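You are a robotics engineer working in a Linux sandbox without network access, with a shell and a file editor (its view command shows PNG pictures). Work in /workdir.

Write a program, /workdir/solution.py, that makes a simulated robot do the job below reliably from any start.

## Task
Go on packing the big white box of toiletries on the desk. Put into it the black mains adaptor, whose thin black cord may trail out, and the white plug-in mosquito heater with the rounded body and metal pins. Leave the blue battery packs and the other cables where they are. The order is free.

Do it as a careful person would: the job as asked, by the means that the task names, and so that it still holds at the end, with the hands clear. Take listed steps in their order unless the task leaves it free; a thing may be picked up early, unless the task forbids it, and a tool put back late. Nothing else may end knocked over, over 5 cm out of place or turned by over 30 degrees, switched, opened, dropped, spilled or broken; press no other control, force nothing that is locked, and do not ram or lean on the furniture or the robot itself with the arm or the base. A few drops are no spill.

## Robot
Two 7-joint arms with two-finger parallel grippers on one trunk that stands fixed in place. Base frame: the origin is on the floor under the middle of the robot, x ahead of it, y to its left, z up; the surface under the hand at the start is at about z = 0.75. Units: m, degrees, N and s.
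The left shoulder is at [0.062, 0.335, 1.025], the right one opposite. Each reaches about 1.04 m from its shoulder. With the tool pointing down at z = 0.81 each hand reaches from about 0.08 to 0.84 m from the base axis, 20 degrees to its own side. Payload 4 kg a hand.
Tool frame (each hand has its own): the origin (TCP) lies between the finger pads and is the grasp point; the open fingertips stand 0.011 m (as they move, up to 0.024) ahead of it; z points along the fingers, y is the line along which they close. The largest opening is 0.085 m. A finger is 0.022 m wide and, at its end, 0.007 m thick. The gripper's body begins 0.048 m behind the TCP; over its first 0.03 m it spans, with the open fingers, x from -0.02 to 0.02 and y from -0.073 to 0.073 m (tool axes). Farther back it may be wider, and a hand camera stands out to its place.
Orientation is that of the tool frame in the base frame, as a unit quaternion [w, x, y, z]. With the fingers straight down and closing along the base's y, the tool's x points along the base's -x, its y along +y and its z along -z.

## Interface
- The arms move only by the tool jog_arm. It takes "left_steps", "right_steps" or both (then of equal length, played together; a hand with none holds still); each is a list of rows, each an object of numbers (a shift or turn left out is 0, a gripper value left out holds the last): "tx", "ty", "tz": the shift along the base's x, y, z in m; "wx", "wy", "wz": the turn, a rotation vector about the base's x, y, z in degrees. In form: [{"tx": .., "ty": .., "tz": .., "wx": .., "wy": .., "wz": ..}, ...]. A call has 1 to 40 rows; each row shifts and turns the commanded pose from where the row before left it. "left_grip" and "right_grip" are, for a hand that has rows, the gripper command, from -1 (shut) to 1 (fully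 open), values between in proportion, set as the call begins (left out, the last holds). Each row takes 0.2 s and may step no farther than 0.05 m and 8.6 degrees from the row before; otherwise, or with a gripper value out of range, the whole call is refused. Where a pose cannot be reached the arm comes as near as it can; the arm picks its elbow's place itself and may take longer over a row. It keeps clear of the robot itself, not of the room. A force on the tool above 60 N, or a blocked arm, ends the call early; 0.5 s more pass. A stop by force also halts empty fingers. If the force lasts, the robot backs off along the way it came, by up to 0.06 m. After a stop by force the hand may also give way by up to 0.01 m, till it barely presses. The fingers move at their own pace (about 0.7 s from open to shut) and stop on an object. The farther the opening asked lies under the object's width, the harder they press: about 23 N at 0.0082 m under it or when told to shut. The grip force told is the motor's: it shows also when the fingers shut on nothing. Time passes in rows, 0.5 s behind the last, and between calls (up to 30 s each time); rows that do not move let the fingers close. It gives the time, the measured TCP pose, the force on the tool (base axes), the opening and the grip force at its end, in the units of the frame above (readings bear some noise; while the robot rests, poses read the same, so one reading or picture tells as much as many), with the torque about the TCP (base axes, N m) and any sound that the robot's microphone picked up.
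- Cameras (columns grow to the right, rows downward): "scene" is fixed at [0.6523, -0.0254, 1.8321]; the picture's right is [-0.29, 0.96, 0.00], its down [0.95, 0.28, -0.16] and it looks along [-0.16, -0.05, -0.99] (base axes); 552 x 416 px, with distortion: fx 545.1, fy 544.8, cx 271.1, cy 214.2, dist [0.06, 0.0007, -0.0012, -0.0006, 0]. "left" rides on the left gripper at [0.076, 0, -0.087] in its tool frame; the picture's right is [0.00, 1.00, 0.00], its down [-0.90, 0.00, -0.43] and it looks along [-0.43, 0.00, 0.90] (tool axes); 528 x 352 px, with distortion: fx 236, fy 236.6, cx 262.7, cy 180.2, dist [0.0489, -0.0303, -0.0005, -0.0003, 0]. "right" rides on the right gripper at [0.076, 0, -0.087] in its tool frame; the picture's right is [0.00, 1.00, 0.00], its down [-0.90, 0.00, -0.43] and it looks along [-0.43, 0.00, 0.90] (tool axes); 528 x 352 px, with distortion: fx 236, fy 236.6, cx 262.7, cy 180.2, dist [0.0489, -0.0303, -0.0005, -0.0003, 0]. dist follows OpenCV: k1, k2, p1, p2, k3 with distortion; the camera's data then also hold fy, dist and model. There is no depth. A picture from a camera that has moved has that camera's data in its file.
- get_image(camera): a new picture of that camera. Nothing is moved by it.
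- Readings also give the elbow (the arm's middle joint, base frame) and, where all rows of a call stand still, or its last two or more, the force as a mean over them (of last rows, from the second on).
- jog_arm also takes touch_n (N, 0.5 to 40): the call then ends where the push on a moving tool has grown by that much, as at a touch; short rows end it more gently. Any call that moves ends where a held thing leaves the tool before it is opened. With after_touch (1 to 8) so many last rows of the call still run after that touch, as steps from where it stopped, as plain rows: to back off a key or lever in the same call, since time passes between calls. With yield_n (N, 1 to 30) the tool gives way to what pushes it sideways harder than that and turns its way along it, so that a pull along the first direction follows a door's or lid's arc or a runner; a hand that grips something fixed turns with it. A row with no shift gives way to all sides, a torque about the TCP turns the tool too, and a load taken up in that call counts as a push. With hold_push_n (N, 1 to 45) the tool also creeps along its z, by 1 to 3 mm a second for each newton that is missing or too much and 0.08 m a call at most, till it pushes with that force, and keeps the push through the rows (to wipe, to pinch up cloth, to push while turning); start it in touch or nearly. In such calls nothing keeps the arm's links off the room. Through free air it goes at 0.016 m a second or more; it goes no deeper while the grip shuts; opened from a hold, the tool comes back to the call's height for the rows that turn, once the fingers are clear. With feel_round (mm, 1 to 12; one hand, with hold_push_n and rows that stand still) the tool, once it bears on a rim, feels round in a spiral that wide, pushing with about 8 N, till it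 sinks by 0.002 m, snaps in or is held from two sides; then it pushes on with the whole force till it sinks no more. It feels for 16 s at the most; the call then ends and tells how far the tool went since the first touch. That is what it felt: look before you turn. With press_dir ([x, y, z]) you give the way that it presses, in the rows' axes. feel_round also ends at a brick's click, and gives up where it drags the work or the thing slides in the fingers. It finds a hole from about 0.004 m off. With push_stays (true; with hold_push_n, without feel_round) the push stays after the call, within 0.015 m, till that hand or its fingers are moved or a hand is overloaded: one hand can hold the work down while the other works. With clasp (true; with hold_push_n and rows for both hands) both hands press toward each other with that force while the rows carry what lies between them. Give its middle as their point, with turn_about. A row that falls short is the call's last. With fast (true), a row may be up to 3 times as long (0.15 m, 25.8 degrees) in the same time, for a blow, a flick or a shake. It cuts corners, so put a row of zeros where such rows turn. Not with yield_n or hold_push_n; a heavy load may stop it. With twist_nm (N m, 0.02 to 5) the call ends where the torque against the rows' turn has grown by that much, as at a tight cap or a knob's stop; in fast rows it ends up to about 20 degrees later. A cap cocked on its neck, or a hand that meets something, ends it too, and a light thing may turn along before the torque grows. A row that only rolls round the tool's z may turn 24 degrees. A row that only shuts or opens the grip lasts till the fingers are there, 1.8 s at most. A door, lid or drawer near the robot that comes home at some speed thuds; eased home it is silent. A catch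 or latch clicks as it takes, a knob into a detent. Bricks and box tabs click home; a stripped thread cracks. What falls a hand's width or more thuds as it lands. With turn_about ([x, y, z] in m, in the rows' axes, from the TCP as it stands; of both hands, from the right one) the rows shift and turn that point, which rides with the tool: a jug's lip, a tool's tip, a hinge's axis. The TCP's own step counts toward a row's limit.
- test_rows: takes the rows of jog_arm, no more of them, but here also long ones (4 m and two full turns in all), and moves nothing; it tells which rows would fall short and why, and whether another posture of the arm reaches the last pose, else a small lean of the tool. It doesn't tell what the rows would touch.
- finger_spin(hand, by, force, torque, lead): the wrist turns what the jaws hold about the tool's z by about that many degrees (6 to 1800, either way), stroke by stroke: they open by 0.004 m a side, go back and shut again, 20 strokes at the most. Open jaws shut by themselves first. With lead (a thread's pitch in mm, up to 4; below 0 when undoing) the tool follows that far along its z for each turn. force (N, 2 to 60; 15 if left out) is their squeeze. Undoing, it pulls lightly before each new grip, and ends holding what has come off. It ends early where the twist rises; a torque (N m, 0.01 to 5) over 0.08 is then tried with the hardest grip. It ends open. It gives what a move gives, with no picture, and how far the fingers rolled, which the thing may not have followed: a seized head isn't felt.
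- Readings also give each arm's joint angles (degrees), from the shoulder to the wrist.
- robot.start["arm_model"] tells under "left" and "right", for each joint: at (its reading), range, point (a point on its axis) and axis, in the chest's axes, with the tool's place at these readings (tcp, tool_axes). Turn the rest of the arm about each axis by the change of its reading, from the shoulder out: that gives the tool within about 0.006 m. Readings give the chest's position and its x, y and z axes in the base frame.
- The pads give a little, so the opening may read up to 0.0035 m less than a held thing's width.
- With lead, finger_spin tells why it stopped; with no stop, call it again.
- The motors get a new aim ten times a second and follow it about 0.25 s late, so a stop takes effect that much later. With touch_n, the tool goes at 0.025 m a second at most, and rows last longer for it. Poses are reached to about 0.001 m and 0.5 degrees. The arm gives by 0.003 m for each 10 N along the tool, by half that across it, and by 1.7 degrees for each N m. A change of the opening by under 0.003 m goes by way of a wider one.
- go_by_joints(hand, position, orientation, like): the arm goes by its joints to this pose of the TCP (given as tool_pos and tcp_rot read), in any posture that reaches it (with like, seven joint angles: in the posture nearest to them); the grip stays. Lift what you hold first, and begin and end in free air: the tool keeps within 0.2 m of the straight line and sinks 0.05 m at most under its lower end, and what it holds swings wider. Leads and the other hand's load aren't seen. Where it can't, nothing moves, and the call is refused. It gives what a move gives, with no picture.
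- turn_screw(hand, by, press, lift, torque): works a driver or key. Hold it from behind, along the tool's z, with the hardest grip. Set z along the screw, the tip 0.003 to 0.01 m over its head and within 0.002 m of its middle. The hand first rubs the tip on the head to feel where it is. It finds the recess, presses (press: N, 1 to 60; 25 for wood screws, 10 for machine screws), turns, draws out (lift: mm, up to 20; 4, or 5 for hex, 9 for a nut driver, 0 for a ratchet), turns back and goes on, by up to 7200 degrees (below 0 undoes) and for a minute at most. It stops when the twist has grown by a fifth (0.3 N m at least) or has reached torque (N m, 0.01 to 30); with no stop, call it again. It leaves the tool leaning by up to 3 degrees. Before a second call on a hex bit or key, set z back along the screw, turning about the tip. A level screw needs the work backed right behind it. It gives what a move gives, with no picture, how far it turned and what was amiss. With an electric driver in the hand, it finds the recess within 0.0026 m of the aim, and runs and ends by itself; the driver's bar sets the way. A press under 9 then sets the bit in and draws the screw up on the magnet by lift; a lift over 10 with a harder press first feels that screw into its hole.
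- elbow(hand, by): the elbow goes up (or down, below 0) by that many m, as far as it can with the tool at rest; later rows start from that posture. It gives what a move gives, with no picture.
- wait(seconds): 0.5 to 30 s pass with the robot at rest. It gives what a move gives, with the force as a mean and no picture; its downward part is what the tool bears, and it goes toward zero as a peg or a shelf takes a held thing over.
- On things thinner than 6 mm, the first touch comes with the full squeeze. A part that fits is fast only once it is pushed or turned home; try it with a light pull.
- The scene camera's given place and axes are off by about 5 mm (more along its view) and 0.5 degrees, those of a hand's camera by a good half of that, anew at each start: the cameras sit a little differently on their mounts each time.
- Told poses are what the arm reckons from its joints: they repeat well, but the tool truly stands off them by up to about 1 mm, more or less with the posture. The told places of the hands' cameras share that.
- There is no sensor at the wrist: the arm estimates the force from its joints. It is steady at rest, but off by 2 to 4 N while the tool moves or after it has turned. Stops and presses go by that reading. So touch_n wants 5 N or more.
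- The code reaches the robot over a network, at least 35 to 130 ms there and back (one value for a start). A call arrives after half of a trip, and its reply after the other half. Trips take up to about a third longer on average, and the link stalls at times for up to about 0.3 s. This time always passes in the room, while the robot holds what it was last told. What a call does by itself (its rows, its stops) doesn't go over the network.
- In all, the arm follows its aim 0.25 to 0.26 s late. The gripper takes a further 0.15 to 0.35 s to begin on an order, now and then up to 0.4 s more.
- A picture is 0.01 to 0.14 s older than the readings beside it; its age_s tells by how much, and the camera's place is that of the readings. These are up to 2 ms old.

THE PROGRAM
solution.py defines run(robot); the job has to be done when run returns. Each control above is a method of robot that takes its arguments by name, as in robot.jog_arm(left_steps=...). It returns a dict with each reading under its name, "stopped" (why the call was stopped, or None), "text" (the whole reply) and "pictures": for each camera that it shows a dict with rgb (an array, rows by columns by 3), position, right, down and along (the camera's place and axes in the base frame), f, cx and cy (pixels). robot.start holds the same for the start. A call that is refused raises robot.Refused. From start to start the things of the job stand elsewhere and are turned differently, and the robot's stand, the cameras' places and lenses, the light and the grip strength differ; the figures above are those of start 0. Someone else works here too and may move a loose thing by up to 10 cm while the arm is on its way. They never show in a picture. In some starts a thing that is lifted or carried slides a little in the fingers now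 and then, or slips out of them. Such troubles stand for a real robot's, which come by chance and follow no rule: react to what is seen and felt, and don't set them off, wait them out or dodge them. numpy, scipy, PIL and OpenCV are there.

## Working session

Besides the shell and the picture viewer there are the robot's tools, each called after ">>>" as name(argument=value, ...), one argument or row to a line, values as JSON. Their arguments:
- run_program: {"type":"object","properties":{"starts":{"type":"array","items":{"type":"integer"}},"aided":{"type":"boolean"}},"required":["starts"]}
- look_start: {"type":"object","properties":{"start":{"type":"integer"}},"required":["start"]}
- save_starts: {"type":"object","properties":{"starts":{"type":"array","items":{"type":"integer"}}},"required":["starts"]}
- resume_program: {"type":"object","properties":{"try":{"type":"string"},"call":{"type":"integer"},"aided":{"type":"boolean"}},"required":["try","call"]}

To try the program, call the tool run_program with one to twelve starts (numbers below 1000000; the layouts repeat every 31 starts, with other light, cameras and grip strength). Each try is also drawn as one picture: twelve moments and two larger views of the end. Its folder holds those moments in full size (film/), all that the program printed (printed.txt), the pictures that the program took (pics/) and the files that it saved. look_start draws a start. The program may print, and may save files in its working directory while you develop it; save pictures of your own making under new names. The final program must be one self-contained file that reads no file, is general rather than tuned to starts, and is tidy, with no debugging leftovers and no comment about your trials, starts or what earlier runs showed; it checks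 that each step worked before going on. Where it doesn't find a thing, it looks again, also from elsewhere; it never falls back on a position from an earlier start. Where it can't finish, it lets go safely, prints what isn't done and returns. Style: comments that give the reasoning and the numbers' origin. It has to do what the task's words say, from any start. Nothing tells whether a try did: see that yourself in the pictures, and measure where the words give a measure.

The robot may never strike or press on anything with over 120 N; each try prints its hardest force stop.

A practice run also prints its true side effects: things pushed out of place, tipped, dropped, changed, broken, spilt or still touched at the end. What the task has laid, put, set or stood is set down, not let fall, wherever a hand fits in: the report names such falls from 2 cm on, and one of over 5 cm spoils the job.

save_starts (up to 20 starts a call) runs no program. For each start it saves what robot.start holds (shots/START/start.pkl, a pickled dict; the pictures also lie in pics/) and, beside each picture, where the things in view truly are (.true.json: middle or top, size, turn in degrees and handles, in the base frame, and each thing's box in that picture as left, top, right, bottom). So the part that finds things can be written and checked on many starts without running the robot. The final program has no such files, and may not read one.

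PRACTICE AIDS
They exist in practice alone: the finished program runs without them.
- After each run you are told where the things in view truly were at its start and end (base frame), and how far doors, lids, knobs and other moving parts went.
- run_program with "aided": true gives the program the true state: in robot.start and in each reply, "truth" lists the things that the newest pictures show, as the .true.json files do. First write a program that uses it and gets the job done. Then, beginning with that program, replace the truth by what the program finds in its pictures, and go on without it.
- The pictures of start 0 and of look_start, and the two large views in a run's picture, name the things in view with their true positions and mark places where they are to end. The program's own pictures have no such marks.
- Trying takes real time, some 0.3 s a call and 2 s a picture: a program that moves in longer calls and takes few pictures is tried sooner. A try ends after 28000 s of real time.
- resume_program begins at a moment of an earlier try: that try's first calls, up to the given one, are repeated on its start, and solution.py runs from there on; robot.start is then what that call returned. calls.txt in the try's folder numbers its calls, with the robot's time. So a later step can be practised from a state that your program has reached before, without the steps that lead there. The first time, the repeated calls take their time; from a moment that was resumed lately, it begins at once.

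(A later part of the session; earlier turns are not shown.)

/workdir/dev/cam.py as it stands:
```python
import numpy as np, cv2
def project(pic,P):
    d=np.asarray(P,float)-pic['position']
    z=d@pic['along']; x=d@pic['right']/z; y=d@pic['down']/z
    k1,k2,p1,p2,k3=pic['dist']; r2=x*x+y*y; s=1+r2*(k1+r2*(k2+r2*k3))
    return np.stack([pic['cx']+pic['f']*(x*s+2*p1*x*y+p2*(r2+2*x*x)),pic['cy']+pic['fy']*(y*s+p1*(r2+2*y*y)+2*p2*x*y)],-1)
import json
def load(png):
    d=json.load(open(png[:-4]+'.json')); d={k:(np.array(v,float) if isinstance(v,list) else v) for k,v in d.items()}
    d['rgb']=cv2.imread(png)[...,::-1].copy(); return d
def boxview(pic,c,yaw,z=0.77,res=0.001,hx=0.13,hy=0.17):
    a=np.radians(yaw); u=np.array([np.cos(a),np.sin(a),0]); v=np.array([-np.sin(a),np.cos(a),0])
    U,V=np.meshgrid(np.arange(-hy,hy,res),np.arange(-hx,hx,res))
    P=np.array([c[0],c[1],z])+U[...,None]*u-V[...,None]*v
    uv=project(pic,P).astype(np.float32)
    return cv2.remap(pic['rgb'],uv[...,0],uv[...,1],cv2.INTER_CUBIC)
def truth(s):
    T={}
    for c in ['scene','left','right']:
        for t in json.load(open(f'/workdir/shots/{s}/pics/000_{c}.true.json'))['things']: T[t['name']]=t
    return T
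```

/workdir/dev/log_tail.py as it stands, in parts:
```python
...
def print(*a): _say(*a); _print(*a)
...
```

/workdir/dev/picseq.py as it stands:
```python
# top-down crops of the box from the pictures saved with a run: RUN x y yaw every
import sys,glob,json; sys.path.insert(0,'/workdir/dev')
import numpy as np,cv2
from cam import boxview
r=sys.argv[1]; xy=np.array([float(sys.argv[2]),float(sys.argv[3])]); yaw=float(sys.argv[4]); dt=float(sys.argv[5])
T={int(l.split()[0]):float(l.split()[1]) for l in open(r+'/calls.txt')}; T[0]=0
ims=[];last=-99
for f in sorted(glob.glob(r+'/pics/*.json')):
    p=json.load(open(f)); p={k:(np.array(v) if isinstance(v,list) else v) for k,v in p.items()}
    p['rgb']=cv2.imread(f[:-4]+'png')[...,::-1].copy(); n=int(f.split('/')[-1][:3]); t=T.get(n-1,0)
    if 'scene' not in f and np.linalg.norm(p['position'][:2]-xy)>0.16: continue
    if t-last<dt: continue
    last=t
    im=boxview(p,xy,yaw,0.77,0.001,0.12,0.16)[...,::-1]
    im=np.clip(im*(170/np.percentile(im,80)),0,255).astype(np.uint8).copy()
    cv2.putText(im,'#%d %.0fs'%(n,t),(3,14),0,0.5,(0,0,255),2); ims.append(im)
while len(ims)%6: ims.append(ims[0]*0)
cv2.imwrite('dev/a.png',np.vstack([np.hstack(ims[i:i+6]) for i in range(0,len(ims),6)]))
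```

View /workdir/runs/036_start588547/film.png

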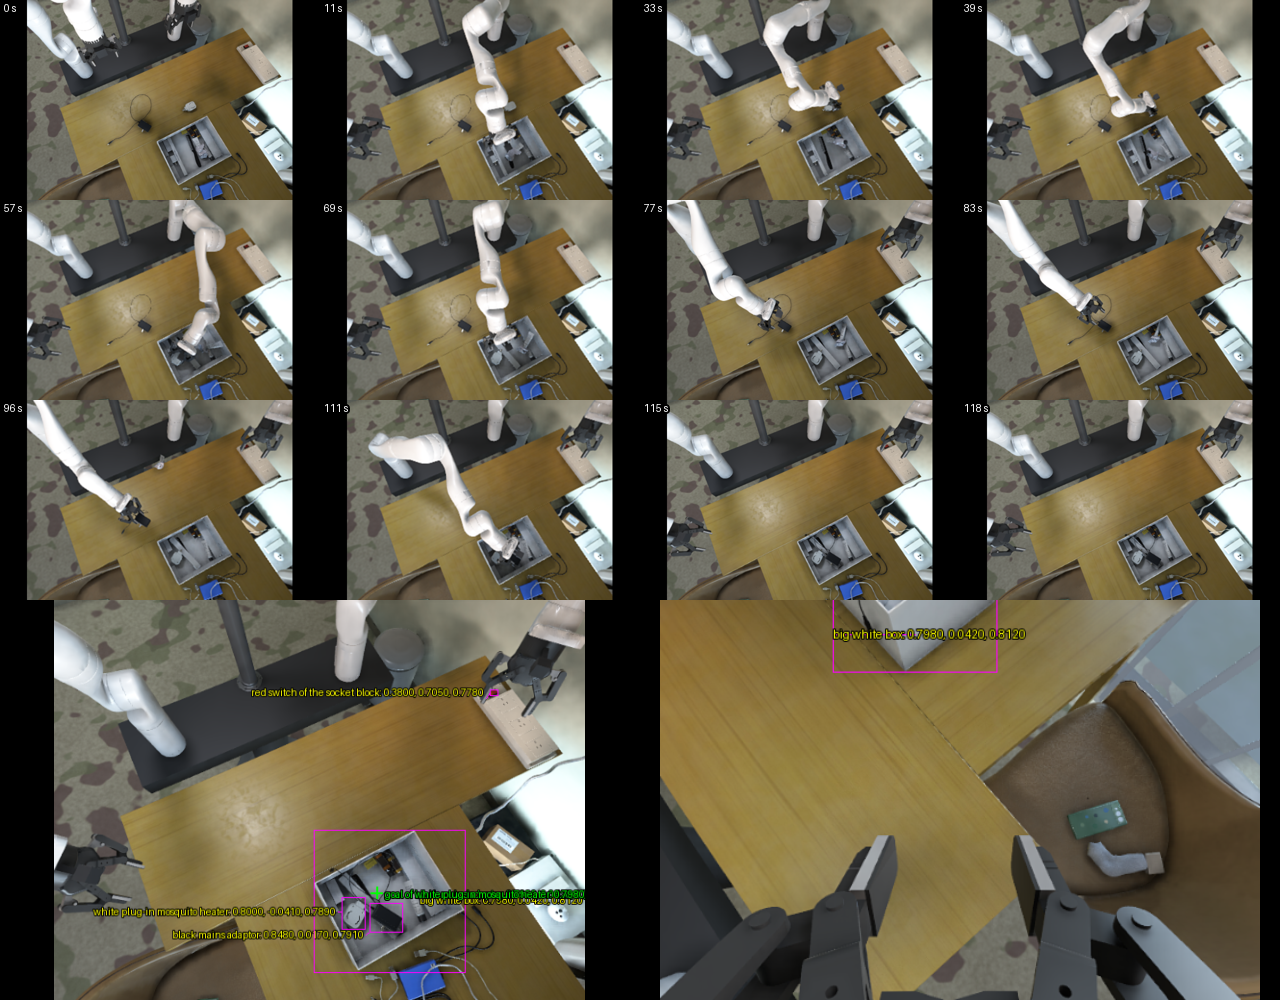

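```bash
cd /workdir && cut -c1-170 runs/036_start588547/calls.txt && ls runs/036_start588547 runs/036_start588547/film && python3 dev/picseq.py runs/036_start588547 0.798 0.04 90 1 && echo ok; python3 - <<'E'
import glob,re
for d in sorted(glob.glob('/workdir/runs/*_start*')):
    s=int(re.search(r'start(\d+)',d).group(1))
    if s%31==12: print(d)
E
```

```text
1 5.6 s jog_arm
2 5.7 s get_image
3 8.4 s jog_arm
4 8.5 s get_image
5 9.9 s jog_arm
6 10.0 s get_image
7 11.4 s jog_arm
8 11.5 s get_image
9 12.7 s jog_arm
10 12.8 s get_image
11 27.3 s jog_arm
12 27.4 s test_rows
13 32.7 s jog_arm
14 32.9 s get_image
15 33.0 s get_image
16 39.1 s jog_arm
17 39.2 s get_image
18 42.2 s jog_arm
19 43.9 s jog_arm
20 46.1 s jog_arm
21 46.2 s test_rows
22 50.8 s jog_arm
23 50.9 s get_image
24 56.6 s jog_arm
25 60.3 s jog_arm
26 61.5 s jog_arm
27 63.5 s jog_arm
28 65.9 s jog_arm
29 66.0 s get_image
30 67.4 s jog_arm
31 67.6 s get_image
32 68.8 s jog_arm
33 68.9 s get_image
34 70.3 s jog_arm
35 70.4 s get_image
36 76.2 s jog_arm
37 76.3 s get_image
38 76.5 s get_image
39 79.9 s jog_arm
40 80.0 s test_rows
41 82.7 s jog_arm
42 82.8 s get_image
43 83.0 s get_image
44 88.8 s jog_arm
45 88.9 s get_image
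46 91.9 s jog_arm
47 93.8 s jog_arm
48 96.2 s jog_arm
49 96.3 s test_rows
50 98.8 s jog_arm
51 99.0 s get_image
52 104.8 s jog_arm
53 107.8 s jog_arm
54 109.3 s jog_arm
55 111.4 s jog_arm
56 115.0 s jog_arm
57 115.1 s get_image
58 115.3 s get_image
59 117.9 s wait
60 118.0 s get_image
runs/036_start588547:
calls.txt
film
film.png
pics
printed.txt
solution.py

runs/036_start588547/film:
00_0s.png
01_11s.png
02_33s.png
03_39s.png
04_57s.png
05_69s.png
06_77s.png
07_83s.png
08_96s.png
09_111s.png
10_115s.png
11_118s.png
ok
/workdir/runs/010_start12
/workdir/runs/013_start12
/workdir/runs/018_start415
/workdir/runs/022_start1004
/workdir/runs/030_start260753
/workdir/runs/036_start588547
```

View /workdir/dev/a.png

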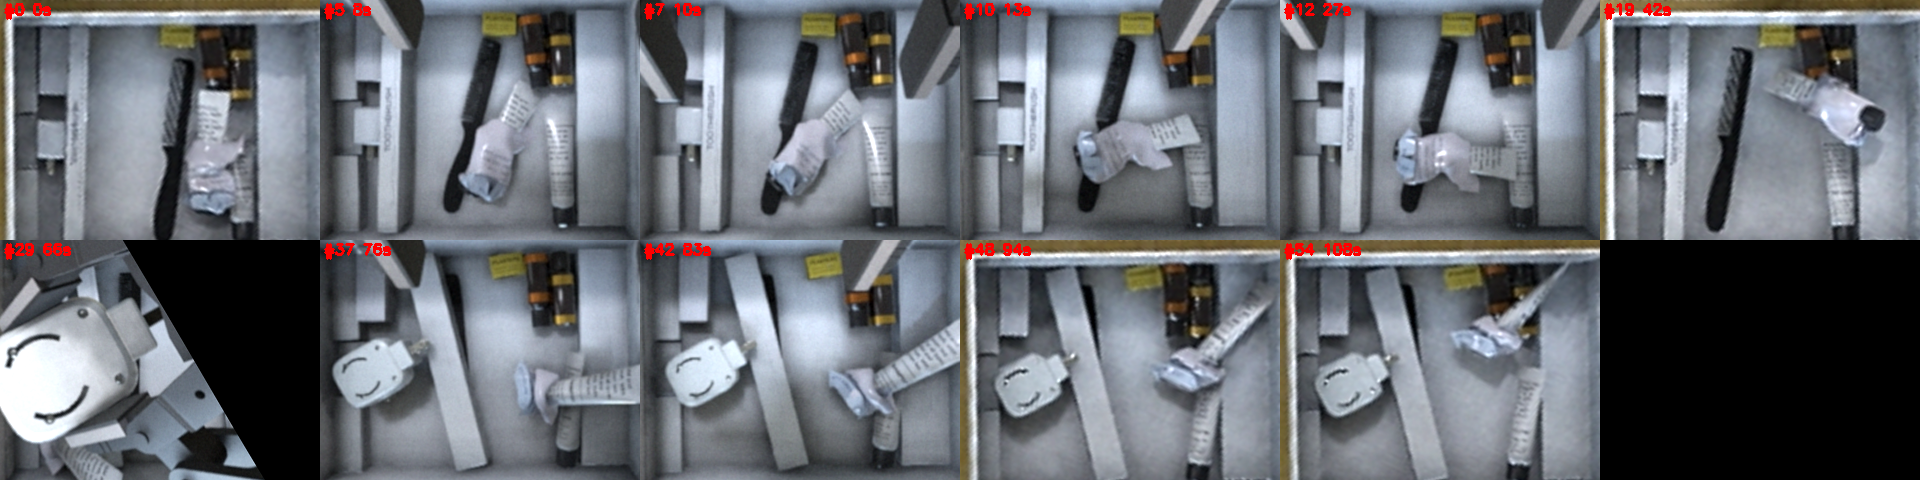

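```bash
cd /workdir && python3 - <<'E'
import cv2,numpy as np
fs=['runs/036_start588547/film/07_83s.png','runs/036_start588547/film/08_96s.png']
ims=[cv2.imread(f) for f in fs]; print(ims[0].shape)
cv2.imwrite('dev/b.png',cv2.resize(np.hstack(ims),None,fx=1.6,fy=1.6,interpolation=cv2.INTER_CUBIC))
E
```

```text
(400, 640, 3)
```

```bash
cd /workdir && python3 dev/triple2.py runs/036_* && echo ok; cat runs/036_start283348/calls.txt | sed -n 40,87p | tr '\n' ';'
```

```text
ok
40 69.5 s test_rows;41 71.7 s jog_arm;42 71.7 s get_image;43 71.9 s get_image;44 77.6 s jog_arm;45 77.7 s get_image;46 80.6 s jog_arm;47 82.4 s jog_arm;48 83.6 s jog_arm;49 85.1 s wait;50 87.3 s jog_arm;51 88.2 s jog_arm;52 95.0 s jog_arm;53 97.5 s jog_arm;54 98.7 s jog_arm;55 100.8 s jog_arm;56 103.1 s jog_arm;57 103.2 s get_image;58 105.8 s jog_arm;59 105.8 s get_image;60 107.2 s jog_arm;61 107.2 s get_image;62 108.4 s jog_arm;63 108.5 s get_image;64 109.6 s jog_arm;65 109.7 s get_image;66 114.3 s jog_arm;67 114.3 s test_rows;68 116.5 s jog_arm;69 116.6 s get_image;70 116.7 s get_image;71 122.5 s jog_arm;72 122.5 s get_image;73 125.2 s jog_arm;74 126.8 s jog_arm;75 129.0 s jog_arm;76 129.0 s test_rows;77 131.2 s jog_arm;78 131.2 s get_image;79 137.2 s jog_arm;80 139.9 s jog_arm;81 141.1 s jog_arm;82 143.0 s jog_arm;83 145.8 s jog_arm;84 145.8 s get_image;85 145.9 s get_image;86 148.5 s wait;87 148.5 s get_image;
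```

View /workdir/runs/036_start283348/film.png

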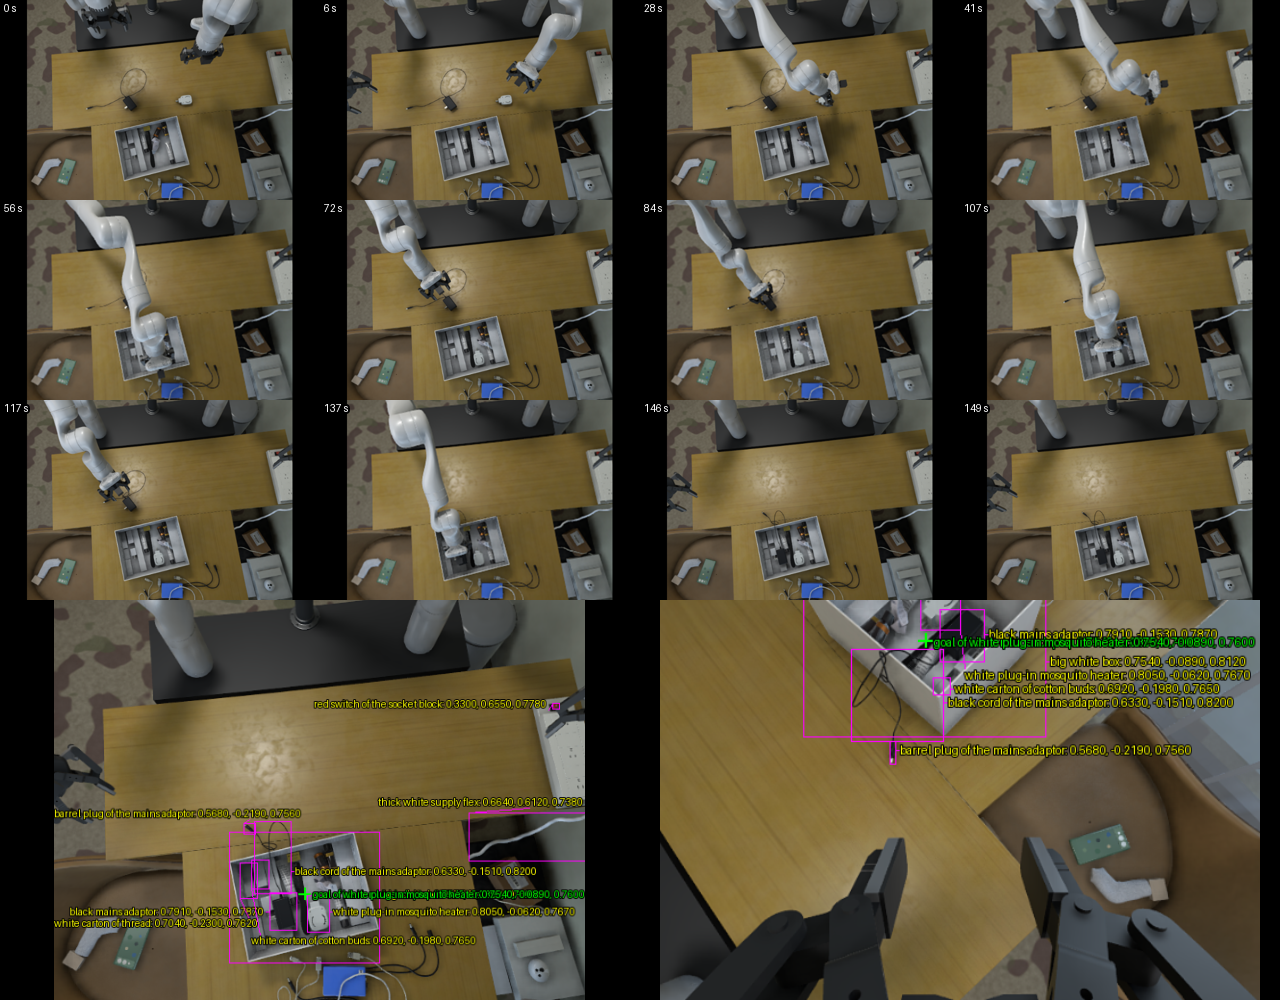

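View /workdir/dev/a.png

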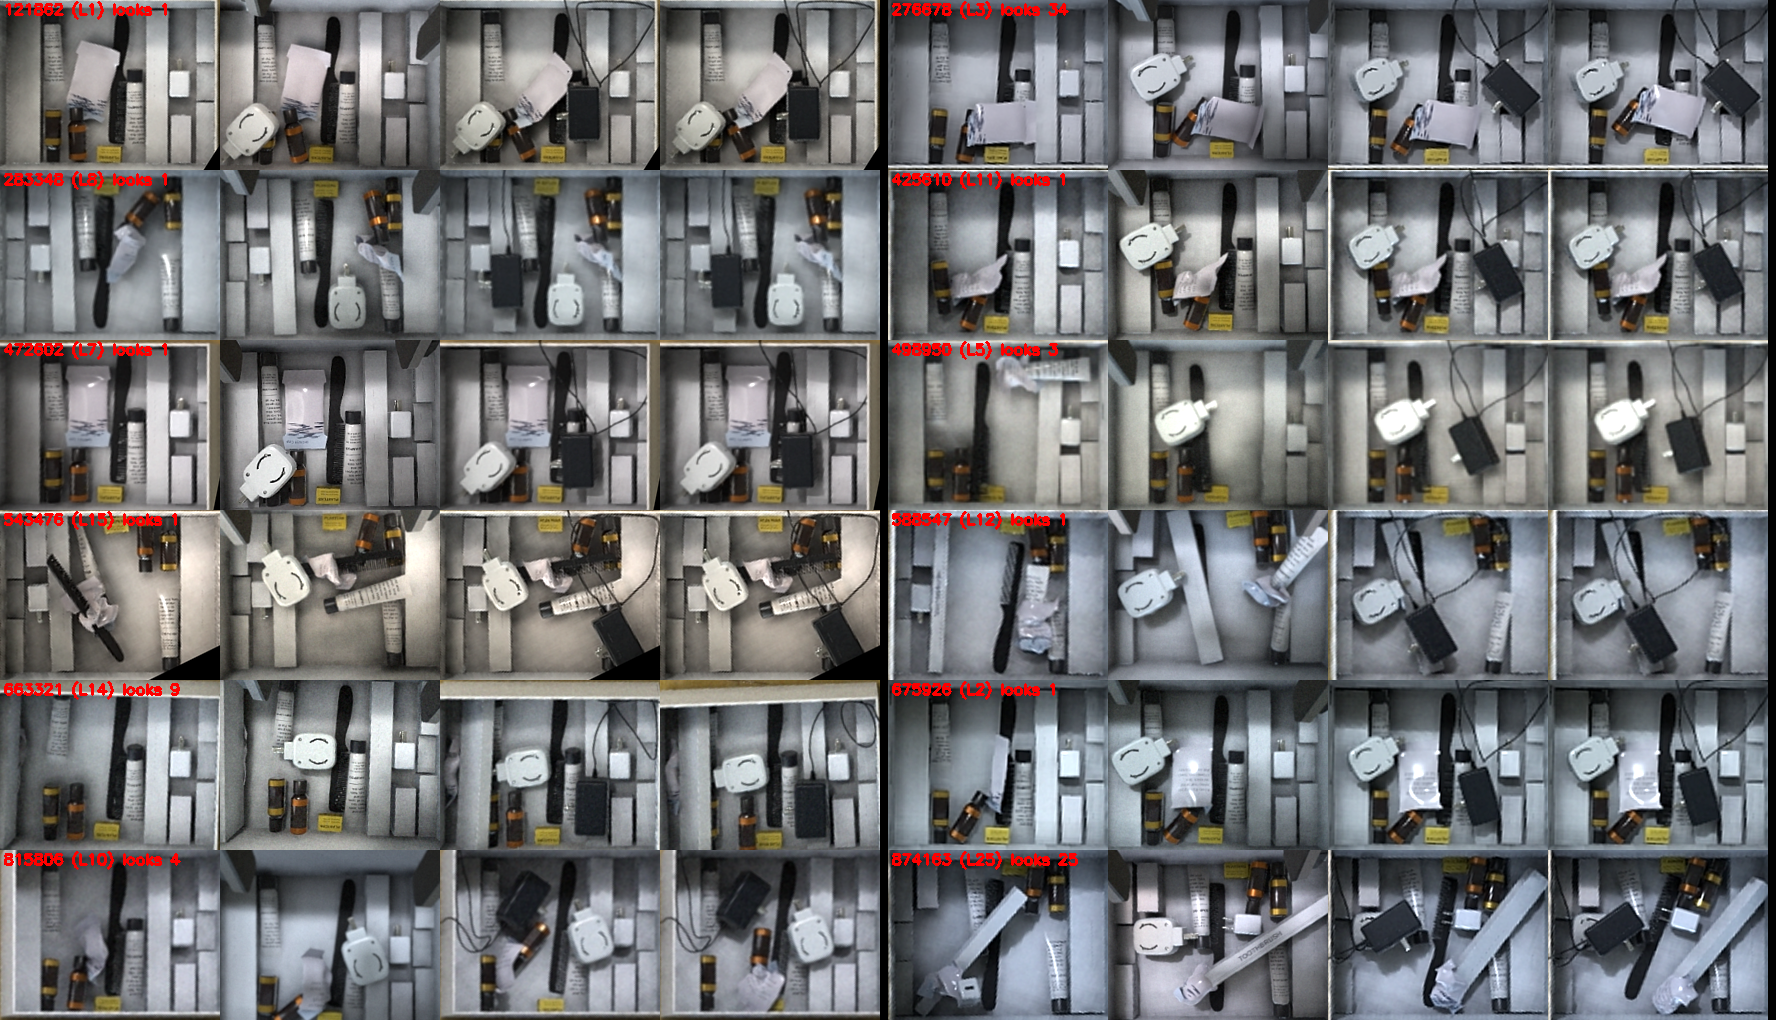

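View /workdir/runs/036_start498950/film.png

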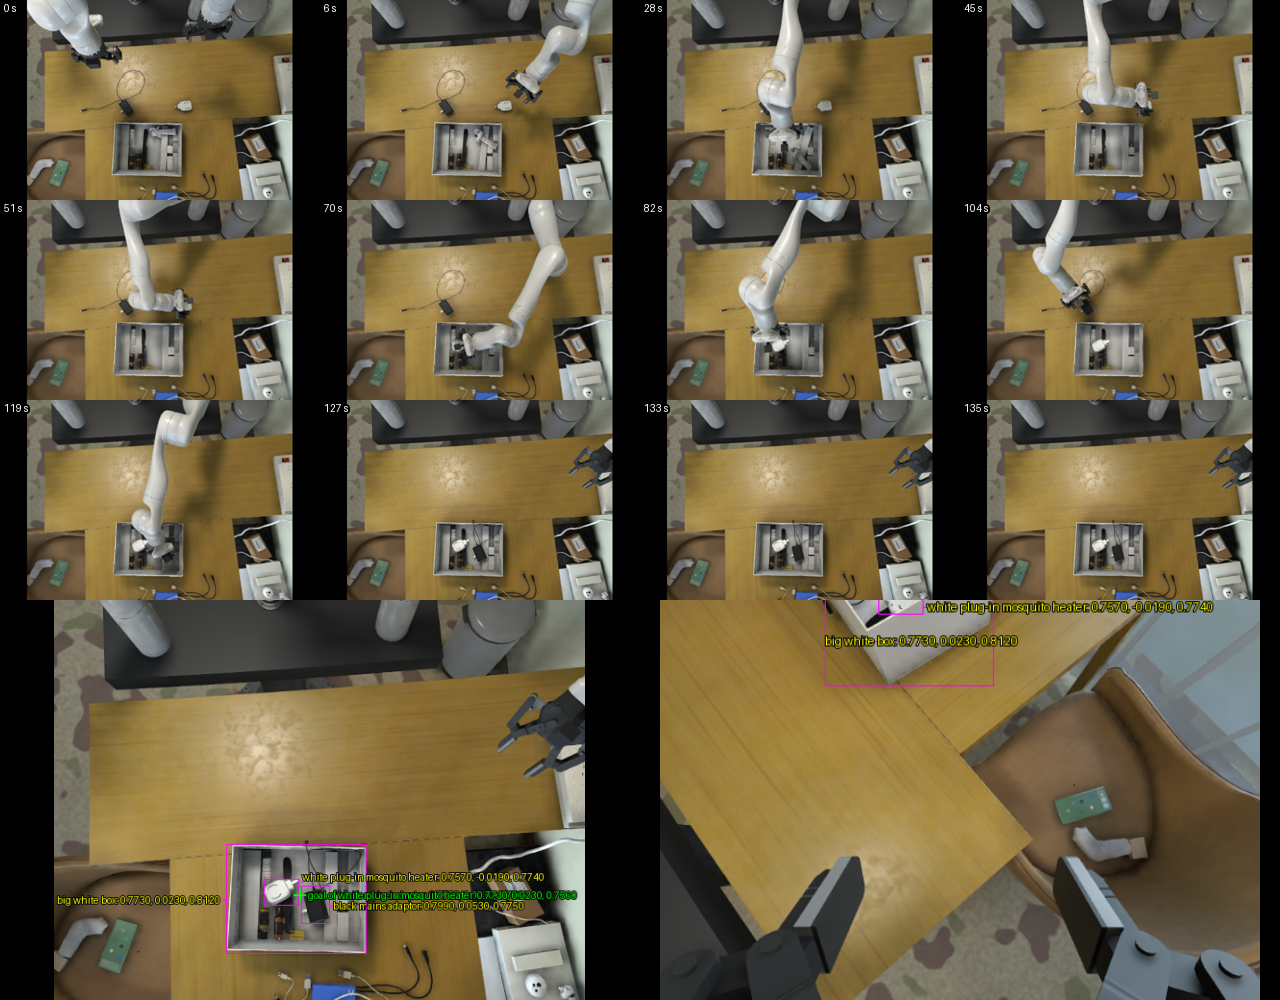

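```bash
cd /workdir && ls runs/036_start498950/film runs/036_start498950/pics | tr '\n' ' ' && cat runs/036_start498950/calls.txt | tr '\n' ';' && python3 - <<'E'
import cv2,numpy as np,glob
fs=sorted(glob.glob('/workdir/runs/036_start498950/pics/*scene.png'))
ims=[]
for f in fs:
    im=cv2.imread(f); cv2.putText(im,f.split('/')[-1],(3,14),0,0.5,(0,0,255),2); ims.append(im)
while len(ims)%3: ims.append(ims[0]*0)
cv2.imwrite('/workdir/dev/a.png',np.vstack([np.hstack(ims[i:i+3]) for i in range(0,len(ims),3)]))
E
```

```text
runs/036_start498950/film: 00_0s.png 01_6s.png 02_28s.png 03_45s.png 04_51s.png 05_70s.png 06_82s.png 07_104s.png 08_119s.png 09_127s.png 10_133s.png 11_135s.png  runs/036_start498950/pics: 000_left.json 000_left.png 000_right.json 000_right.png 000_scene.json 000_scene.png 003_left.json 003_left.png 004_scene.json 004_scene.png 006_left.json 006_left.png 014_left.json 014_left.png 016_left.json 016_left.png 019_left.json 019_left.png 025_left.json 025_left.png 026_scene.json 026_scene.png 029_left.json 029_left.png 037_left.json 037_left.png 045_left.json 045_left.png 047_left.json 047_left.png 050_left.json 050_left.png 052_left.json 052_left.png 055_right.json 055_right.png 060_left.json 060_left.png 063_left.json 063_left.png 070_left.json 070_left.png 078_scene.json 078_scene.png 079_scene.json 079_scene.png 081_scene.json 081_scene.png 083_scene.json 083_scene.png 085_scene.json 085_scene.png 1 5.5 s jog_arm;2 5.6 s get_image;3 5.7 s get_image;4 9.5 s jog_arm;5 9.6 s get_image;6 10.5 s jog_arm;7 11.3 s jog_arm;8 13.8 s jog_arm;9 21.9 s go_by_joints;10 25.3 s jog_arm;11 25.4 s get_image;12 26.5 s jog_arm;13 26.6 s get_image;14 27.7 s jog_arm;15 27.8 s get_image;16 39.9 s jog_arm;17 39.9 s test_rows;18 45.4 s jog_arm;19 45.4 s get_image;20 45.5 s get_image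;21 51.3 s jog_arm;22 51.4 s get_image;23 54.2 s jog_arm;24 56.1 s jog_arm;25 58.2 s jog_arm;26 58.2 s test_rows;27 63.4 s jog_arm;28 63.5 s get_image;29 69.7 s jog_arm;30 72.7 s jog_arm;31 73.8 s jog_arm;32 75.9 s jog_arm;33 78.9 s jog_arm;34 78.9 s get_image;35 80.3 s jog_arm;36 80.4 s get_image;37 81.5 s jog_arm;38 81.6 s get_image;39 82.7 s jog_arm;40 82.8 s get_image;41 88.5 s jog_arm;42 88.5 s get_image;43 92.2 s jog_arm;44 92.2 s test_rows;45 97.2 s jog_arm;46 97.2 s get_image;47 103.7 s jog_arm;48 103.7 s get_image;49 106.4 s jog_arm;50 108.2 s jog_arm;51 110.4 s jog_arm;52 110.4 s test_rows;53 112.7 s jog_arm;54 112.8 s get_image;55 118.6 s jog_arm;56 120.7 s jog_arm;57 121.9 s jog_arm;58 123.8 s jog_arm;59 127.3 s jog_arm;60 127.3 s get_image;61 127.4 s get_image;62 130.0 s wait;63 130.0 s get_image;64 132.7 s wait;65 132.7 s get_image;66 135.3 s wait;67 135.4 s get_image;
```

```bash
cd /workdir && ls runs/036_start588547/pics/*.png | xargs -n1 basename | tr '\n' ' ' && python3 - <<'E'
import cv2,numpy as np,glob
r='/workdir/runs/036_start588547/'
ims=[]
for f in ['film/00_0s.png','film/02_33s.png','film/03_39s.png','film/04_57s.png','film/05_69s.png','film/06_77s.png','film/07_83s.png','film/08_96s.png']:
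    im=cv2.imread(r+f)[220:380,300:480]; im=cv2.resize(im,None,fx=2.6,fy=2.6,interpolation=cv2.INTER_CUBIC)
    cv2.putText(im,f,(3,14),0,0.5,(0,0,255),2); ims.append(im)
top=np.vstack([np.hstack(ims[:4]),np.hstack(ims[4:])])
hs=[]
for f in sorted(glob.glob(r+'pics/0[23]*_left.png'))[:4]:
    im=cv2.resize(cv2.imread(f),(468,312)); cv2.putText(im,f.split('/')[-1],(3,14),0,0.5,(0,0,255),2); hs.append(im)
cv2.imwrite('/workdir/dev/a.png',np.vstack([top,np.hstack(hs)]))
E
```

```text
000_left.png 000_right.png 000_scene.png 003_left.png 005_left.png 007_left.png 010_left.png 012_left.png 018_left.png 019_scene.png 022_left.png 029_left.png 037_left.png 039_left.png 042_left.png 044_left.png 047_right.png 048_scene.png 053_right.png 054_scene.png 057_right.png 064_right.png 072_scene.png 073_scene.png 075_scene.png 
```

View /workdir/dev/a.png

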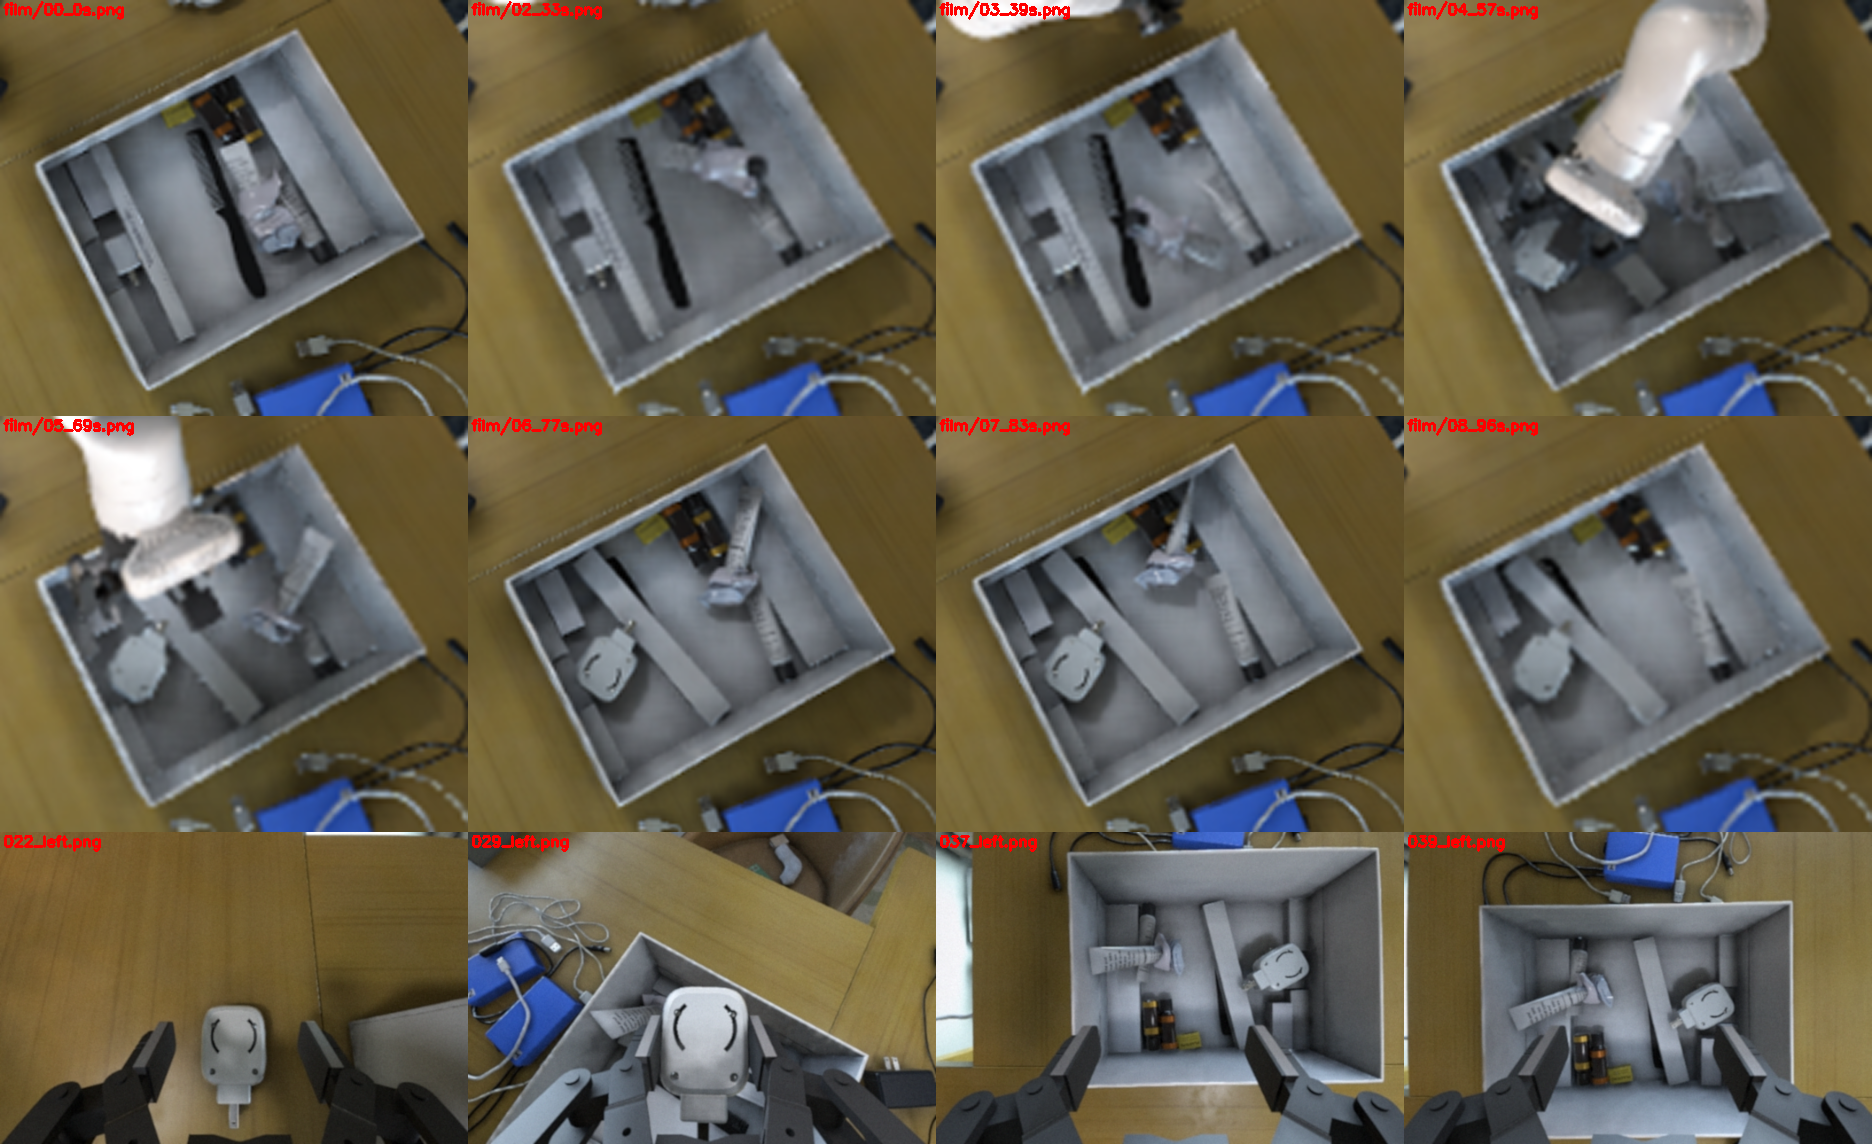

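```bash
cd /workdir && md5sum solution.py && python3 - <<'E'
import glob,re,random
used={int(re.search(r'start(\d+)',d).group(1)) for d in glob.glob('runs/*_start*')}|{440464}
random.seed(37)
out=[800781, 343037, 871402, 119751]
while len(out)<12:
    s=random.randrange(100000,999999)
    if s not in used and s%31!=30: out.append(s)
print(out,[s%31 for s in out])
E
```

```text
4d94325a60dae5af04b322f631d1c6f6  solution.py
[800781, 343037, 871402, 119751, 815133, 737279, 196052, 747827, 797756, 982817, 883083, 975089] [20, 22, 23, 29, 19, 6, 8, 14, 2, 24, 17, 15]
```

>>> run_program(
  starts=[800781,343037,871402,119751,815133,737279,196052,747827,797756,982817,883083,975089],
)

```text
start 800781: the program ran to its end; ended at 116 s after 62 calls; force stops 0; side effects: none; picture: runs/037_start800781/film.png
truly, at the start (base frame, m): black mains adaptor middle [0.564, -0.194, 0.765], turned -92.0 degrees; big white box middle [0.772, -0.012, 0.812], turned -93.0 degrees; white plug-in mosquito heater middle [0.58, 0.108, 0.764], turned -90.0 degrees; black cord of the mains adaptor middle [0.474, -0.197, 0.756]; barrel plug of the mains adaptor middle [0.562, -0.403, 0.754], turned -169.0 degrees; cap of the body lotion tube middle [0.671, -0.091, 0.767], turned -92.0 degrees
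truly, at the end (base frame, m): black mains adaptor middle [0.796, 0.034, 0.791], turned -49.0 degrees; big white box middle [0.772, -0.012, 0.812], turned -93.0 degrees; white plug-in mosquito heater middle [0.841, -0.019, 0.776], turned -119.0 degrees; red switch of the socket block middle [0.38, 0.655, 0.778], turned to -12.0 degrees (shut -12.0, open 12.0); thick white supply flex middle [0.714, 0.612, 0.738]
truly, parts that move: red switch of the socket block turns from -12 (shut) to 12 (open) degrees: -12 at the start, -12 to -12 on the way, -12 at the end
The mosquito heater lies in the box.
The mains adaptor lies in the box.

start 343037: the program ran to its end; ended at 116 s after 61 calls; force stops 0; side effects: none; picture: runs/037_start343037/film.png
truly, at the start (base frame, m): black mains adaptor middle [0.514, -0.144, 0.765], turned -92.0 degrees; big white box middle [0.737, 0.014, 0.812], turned 92.0 degrees; white plug-in mosquito heater middle [0.53, 0.158, 0.764], turned -90.0 degrees; black cord of the mains adaptor middle [0.424, -0.147, 0.756]; barrel plug of the mains adaptor middle [0.512, -0.353, 0.754], turned -169.0 degrees; white carton of cotton buds middle [0.666, -0.09, 0.765], turned 93.0 degrees; white carton of thread middle [0.675, -0.122, 0.762], turned 92.0 degrees; small yellow pack of plasters middle [0.639, 0.016, 0.759], turned 93.0 degrees
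truly, at the end (base frame, m): black mains adaptor middle [0.776, 0.051, 0.773], turned 16.0 degrees; big white box middle [0.737, 0.014, 0.812], turned 92.0 degrees; white plug-in mosquito heater middle [0.714, -0.078, 0.789], turned -176.0 degrees
The mosquito heater lies in the box.
The mains adaptor lies in the box.

start 871402: the program ran to its end; ended at 158 s after 95 calls; force stops 0; side effects: none; picture: runs/037_start871402/film.png
truly, at the start (base frame, m): black mains adaptor middle [0.514, -0.144, 0.765], turned -92.0 degrees; big white box middle [0.723, -0.031, 0.812], turned -84.0 degrees; white plug-in mosquito heater middle [0.53, 0.158, 0.764], turned -90.0 degrees; black cord of the mains adaptor middle [0.424, -0.147, 0.756]; barrel plug of the mains adaptor middle [0.512, -0.353, 0.754], turned -169.0 degrees; cap of the body lotion tube middle [0.635, -0.124, 0.767], turned -83.0 degrees; white carton of cotton pads middle [0.639, 0.095, 0.762], turned -84.0 degrees
truly, at the end (base frame, m): black mains adaptor middle [0.78, 0.054, 0.793], turned -105.0 degrees; big white box middle [0.734, -0.041, 0.812], turned -82.0 degrees; white plug-in mosquito heater middle [0.81, -0.084, 0.793], turned 117.0 degrees; thick white supply flex middle [0.664, 0.662, 0.738]
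The mosquito heater lies in the box.
The mains adaptor lies in the box.

start 119751: the program ran to its end; ended at 279 s after 175 calls; force stops 0; side effects: cotton carton tipped; usb charger was pushed out of place; box was pushed out of place; picture: runs/037_start119751/film.png
truly, at the start (base frame, m): black mains adaptor middle [0.564, -0.194, 0.765], turned -92.0 degrees; big white box middle [0.789, -0.123, 0.812], turned -79.0 degrees; white plug-in mosquito heater middle [0.58, 0.108, 0.764], turned -90.0 degrees; black cord of the mains adaptor middle [0.474, -0.197, 0.756]; barrel plug of the mains adaptor middle [0.562, -0.403, 0.754], turned -169.0 degrees
truly, at the end (base frame, m): black mains adaptor middle [0.516, -0.198, 0.77], turned -93.0 degrees; big white box middle [0.565, -0.147, 0.816], turned -3.0 degrees; white plug-in mosquito heater middle [0.627, -0.147, 0.773], turned 28.0 degrees; black cord of the mains adaptor middle [0.644, -0.255, 0.802]; barrel plug of the mains adaptor middle [0.696, -0.318, 0.755], turned -55.0 degrees; cap of the body lotion tube middle [0.647, -0.251, 0.767], turned 0.0 degrees; white usb charger middle [0.458, -0.228, 0.767], turned -93.0 degrees; white carton of cotton pads middle [0.427, -0.211, 0.764], turned -3.0 degrees; white tube of body lotion middle [0.648, -0.198, 0.762], turned 0.0 degrees; thick white supply flex middle [0.714, 0.612, 0.738]; white carton of cotton buds middle [0.463, -0.152, 0.776], turned -119.0 degrees
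truly, parts that move: red switch of the socket block turns from -12 (shut) to 12 (open) degrees: -12 at the start, -12 to -12 on the way, -12 at the end
The mosquito heater lies in the box.
The mains adaptor lies in the box.

start 815133: the program ran to its end; ended at 134 s after 69 calls; force stops 0; side effects: none; picture: runs/037_start815133/film.png
truly, at the start (base frame, m): black mains adaptor middle [0.514, -0.194, 0.765], turned -92.0 degrees; big white box middle [0.715, -0.004, 0.812], turned -90.0 degrees; white plug-in mosquito heater middle [0.53, 0.108, 0.764], turned -90.0 degrees; black cord of the mains adaptor middle [0.424, -0.197, 0.756]; cap of the body lotion tube middle [0.618, -0.088, 0.767], turned -90.0 degrees
truly, at the end (base frame, m): black mains adaptor middle [0.718, -0.063, 0.792], turned -90.0 degrees; big white box middle [0.714, -0.004, 0.812], turned -90.0 degrees; white plug-in mosquito heater middle [0.678, -0.026, 0.775], turned -41.0 degrees
The mosquito heater lies in the box.
The mains adaptor lies in the box.

start 737279: the program ran to its end; ended at 124 s after 69 calls; force stops 0; side effects: none; picture: runs/037_start737279/film.png
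truly, at the start (base frame, m): black mains adaptor middle [0.514, -0.094, 0.765], turned -92.0 degrees; big white box middle [0.714, 0.233, 0.812], turned -88.0 degrees; white plug-in mosquito heater middle [0.53, 0.208, 0.764], turned -90.0 degrees; black cord of the mains adaptor middle [0.424, -0.097, 0.756]
truly, at the end (base frame, m): black mains adaptor middle [0.708, 0.185, 0.796], turned -101.0 degrees; big white box middle [0.714, 0.233, 0.812], turned -88.0 degrees; white plug-in mosquito heater middle [0.711, 0.192, 0.767], turned -50.0 degrees; white carton of cotton pads middle [0.639, 0.364, 0.762], turned -88.0 degrees; flat white carton of floss middle [0.704, 0.366, 0.758], turned -88.0 degrees; white usb charger middle [0.7, 0.33, 0.766], turned -1.0 degrees; slim white toothbrush carton middle [0.714, 0.299, 0.762], turned -88.0 degrees; cap of the shampoo tube middle [0.698, 0.266, 0.767], turned -89.0 degrees; white carton of thread middle [0.776, 0.369, 0.762], turned -88.0 degrees; white carton of cotton buds middle [0.785, 0.335, 0.765], turned -88.0 degrees; black comb middle [0.704, 0.243, 0.755], turned -92.0 degrees; black cord of the mains adaptor middle [0.597, 0.107, 0.829]; white tube of shampoo middle [0.755, 0.268, 0.76], turned -89.0 degrees
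The mosquito heater lies in the box.
The mains adaptor lies in the box.

start 196052: the program ran to its end; ended at 113 s after 68 calls; force stops 0; side effects: none; picture: runs/037_start196052/film.png
truly, at the start (base frame, m): black mains adaptor middle [0.514, -0.194, 0.765], turned -92.0 degrees; big white box middle [0.754, -0.089, 0.812], turned 97.0 degrees; white plug-in mosquito heater middle [0.53, 0.108, 0.764], turned -90.0 degrees; black cord of the mains adaptor middle [0.424, -0.197, 0.756]; barrel plug of the mains adaptor middle [0.512, -0.403, 0.754], turned -169.0 degrees
truly, at the end (base frame, m): black mains adaptor middle [0.804, -0.155, 0.788], turned -81.0 degrees; big white box middle [0.754, -0.089, 0.812], turned 97.0 degrees; white plug-in mosquito heater middle [0.801, -0.054, 0.767], turned -171.0 degrees; thick white supply flex middle [0.664, 0.612, 0.738]; barrel plug of the mains adaptor middle [0.637, -0.16, 0.79], turned 12.0 degrees; white carton of thread middle [0.704, -0.23, 0.762], turned 97.0 degrees; white carton of cotton buds middle [0.692, -0.198, 0.765], turned 98.0 degrees
The mosquito heater lies in the box.
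The mains adaptor lies in the box.

start 747827: the program ran to its end; ended at 130 s after 69 calls; force stops 0; side effects: none; picture: runs/037_start747827/film.png
truly, at the start (base frame, m): black mains adaptor middle [0.514, -0.194, 0.765], turned -92.0 degrees; big white box middle [0.714, 0.094, 0.813], turned -84.0 degrees; white plug-in mosquito heater middle [0.53, 0.108, 0.764], turned -90.0 degrees; black cord of the mains adaptor middle [0.424, -0.197, 0.756]
truly, at the end (base frame, m): black mains adaptor middle [0.747, 0.135, 0.79], turned 15.0 degrees; big white box middle [0.706, 0.102, 0.814], turned -87.0 degrees; white plug-in mosquito heater middle [0.714, 0.053, 0.77], turned -55.0 degrees; black cord of the mains adaptor middle [0.623, 0.207, 0.805]; white carton of cotton pads middle [0.628, 0.233, 0.763], turned -87.0 degrees; thick white supply flex middle [0.664, 0.612, 0.738]; flat white carton of floss middle [0.693, 0.236, 0.758], turned -87.0 degrees; white usb charger middle [0.691, 0.197, 0.767], turned 92.0 degrees
The mosquito heater lies in the box.
The mains adaptor lies in the box.

start 797756: the program ran to its end; ended at 112 s after 62 calls; force stops 0; side effects: none; picture: runs/037_start797756/film.png
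truly, at the start (base frame, m): black mains adaptor middle [0.514, -0.144, 0.765], turned -92.0 degrees; big white box middle [0.745, 0.031, 0.812], turned -84.0 degrees; white plug-in mosquito heater middle [0.53, 0.158, 0.764], turned -90.0 degrees; black cord of the mains adaptor middle [0.424, -0.147, 0.756]; white carton of cotton pads middle [0.66, 0.156, 0.762], turned -84.0 degrees; cap of the body lotion tube middle [0.658, -0.063, 0.767], turned -83.0 degrees; barrel plug of the mains adaptor middle [0.512, -0.353, 0.754], turned -169.0 degrees; white tube of body lotion middle [0.71, -0.056, 0.76], turned -83.0 degrees
truly, at the end (base frame, m): black mains adaptor middle [0.752, 0.115, 0.794], turned 4.0 degrees; big white box middle [0.745, 0.031, 0.812], turned -84.0 degrees; white plug-in mosquito heater middle [0.76, -0.053, 0.779], turned 79.0 degrees; thick white supply flex middle [0.664, 0.662, 0.738]
The mosquito heater lies in the box.
The mains adaptor lies in the box.

start 982817: the program ran to its end; ended at 108 s after 59 calls; force stops 0; side effects: none; picture: runs/037_start982817/film.png
truly, at the start (base frame, m): black mains adaptor middle [0.514, -0.144, 0.765], turned -92.0 degrees; big white box middle [0.712, -0.047, 0.812], turned 84.0 degrees; white plug-in mosquito heater middle [0.53, 0.158, 0.764], turned -90.0 degrees; black cord of the mains adaptor middle [0.424, -0.147, 0.756]
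truly, at the end (base frame, m): black mains adaptor middle [0.688, -0.117, 0.792], turned 84.0 degrees; big white box middle [0.712, -0.047, 0.812], turned 84.0 degrees; white plug-in mosquito heater middle [0.761, -0.081, 0.774], turned 90.0 degrees; white carton of thread middle [0.632, -0.173, 0.762], turned 84.0 degrees; thick white supply flex middle [0.664, 0.662, 0.738]; barrel plug of the mains adaptor middle [0.573, -0.138, 0.772], turned 78.0 degrees
The mosquito heater lies in the box.
The mains adaptor lies in the box.

start 883083: the program ran to its end; ended at 134 s after 70 calls; force stops 0; side effects: none; picture: runs/037_start883083/film.png
truly, at the start (base frame, m): black mains adaptor middle [0.564, -0.144, 0.765], turned -92.0 degrees; big white box middle [0.781, -0.028, 0.812], turned 73.0 degrees; white plug-in mosquito heater middle [0.58, 0.158, 0.764], turned -90.0 degrees; black cord of the mains adaptor middle [0.474, -0.147, 0.756]; white carton of thread middle [0.679, -0.137, 0.762], turned 73.0 degrees; white carton of cotton buds middle [0.681, -0.103, 0.765], turned 73.0 degrees; barrel plug of the mains adaptor middle [0.562, -0.353, 0.754], turned -169.0 degrees
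truly, at the end (base frame, m): black mains adaptor middle [0.853, 0.044, 0.787], turned 108.0 degrees; big white box middle [0.781, -0.028, 0.812], turned 73.0 degrees; white plug-in mosquito heater middle [0.813, -0.123, 0.786], turned -114.0 degrees
The mosquito heater lies in the box.
The mains adaptor lies in the box.

start 975089: the program ran to its end; ended at 111 s after 59 calls; force stops 0; side effects: none; picture: runs/037_start975089/film.png
truly, at the start (base frame, m): black mains adaptor middle [0.564, -0.144, 0.765], turned -92.0 degrees; big white box middle [0.762, 0.027, 0.812], turned 86.0 degrees; white plug-in mosquito heater middle [0.58, 0.158, 0.764], turned -90.0 degrees; black cord of the mains adaptor middle [0.474, -0.147, 0.756]
truly, at the end (base frame, m): black mains adaptor middle [0.808, -0.074, 0.787], turned -57.0 degrees; big white box middle [0.762, 0.027, 0.812], turned 86.0 degrees; white plug-in mosquito heater middle [0.726, -0.038, 0.786], turned 84.0 degrees; red switch of the socket block middle [0.38, 0.705, 0.778], turned to -12.0 degrees (shut -12.0, open 12.0)
truly, parts that move: red switch of the socket block turns from -12 (shut) to 12 (open) degrees: -12 at the start, -12 to -12 on the way, -12 at the end
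The mosquito heater lies in the box.
The mains adaptor lies in the box.
```

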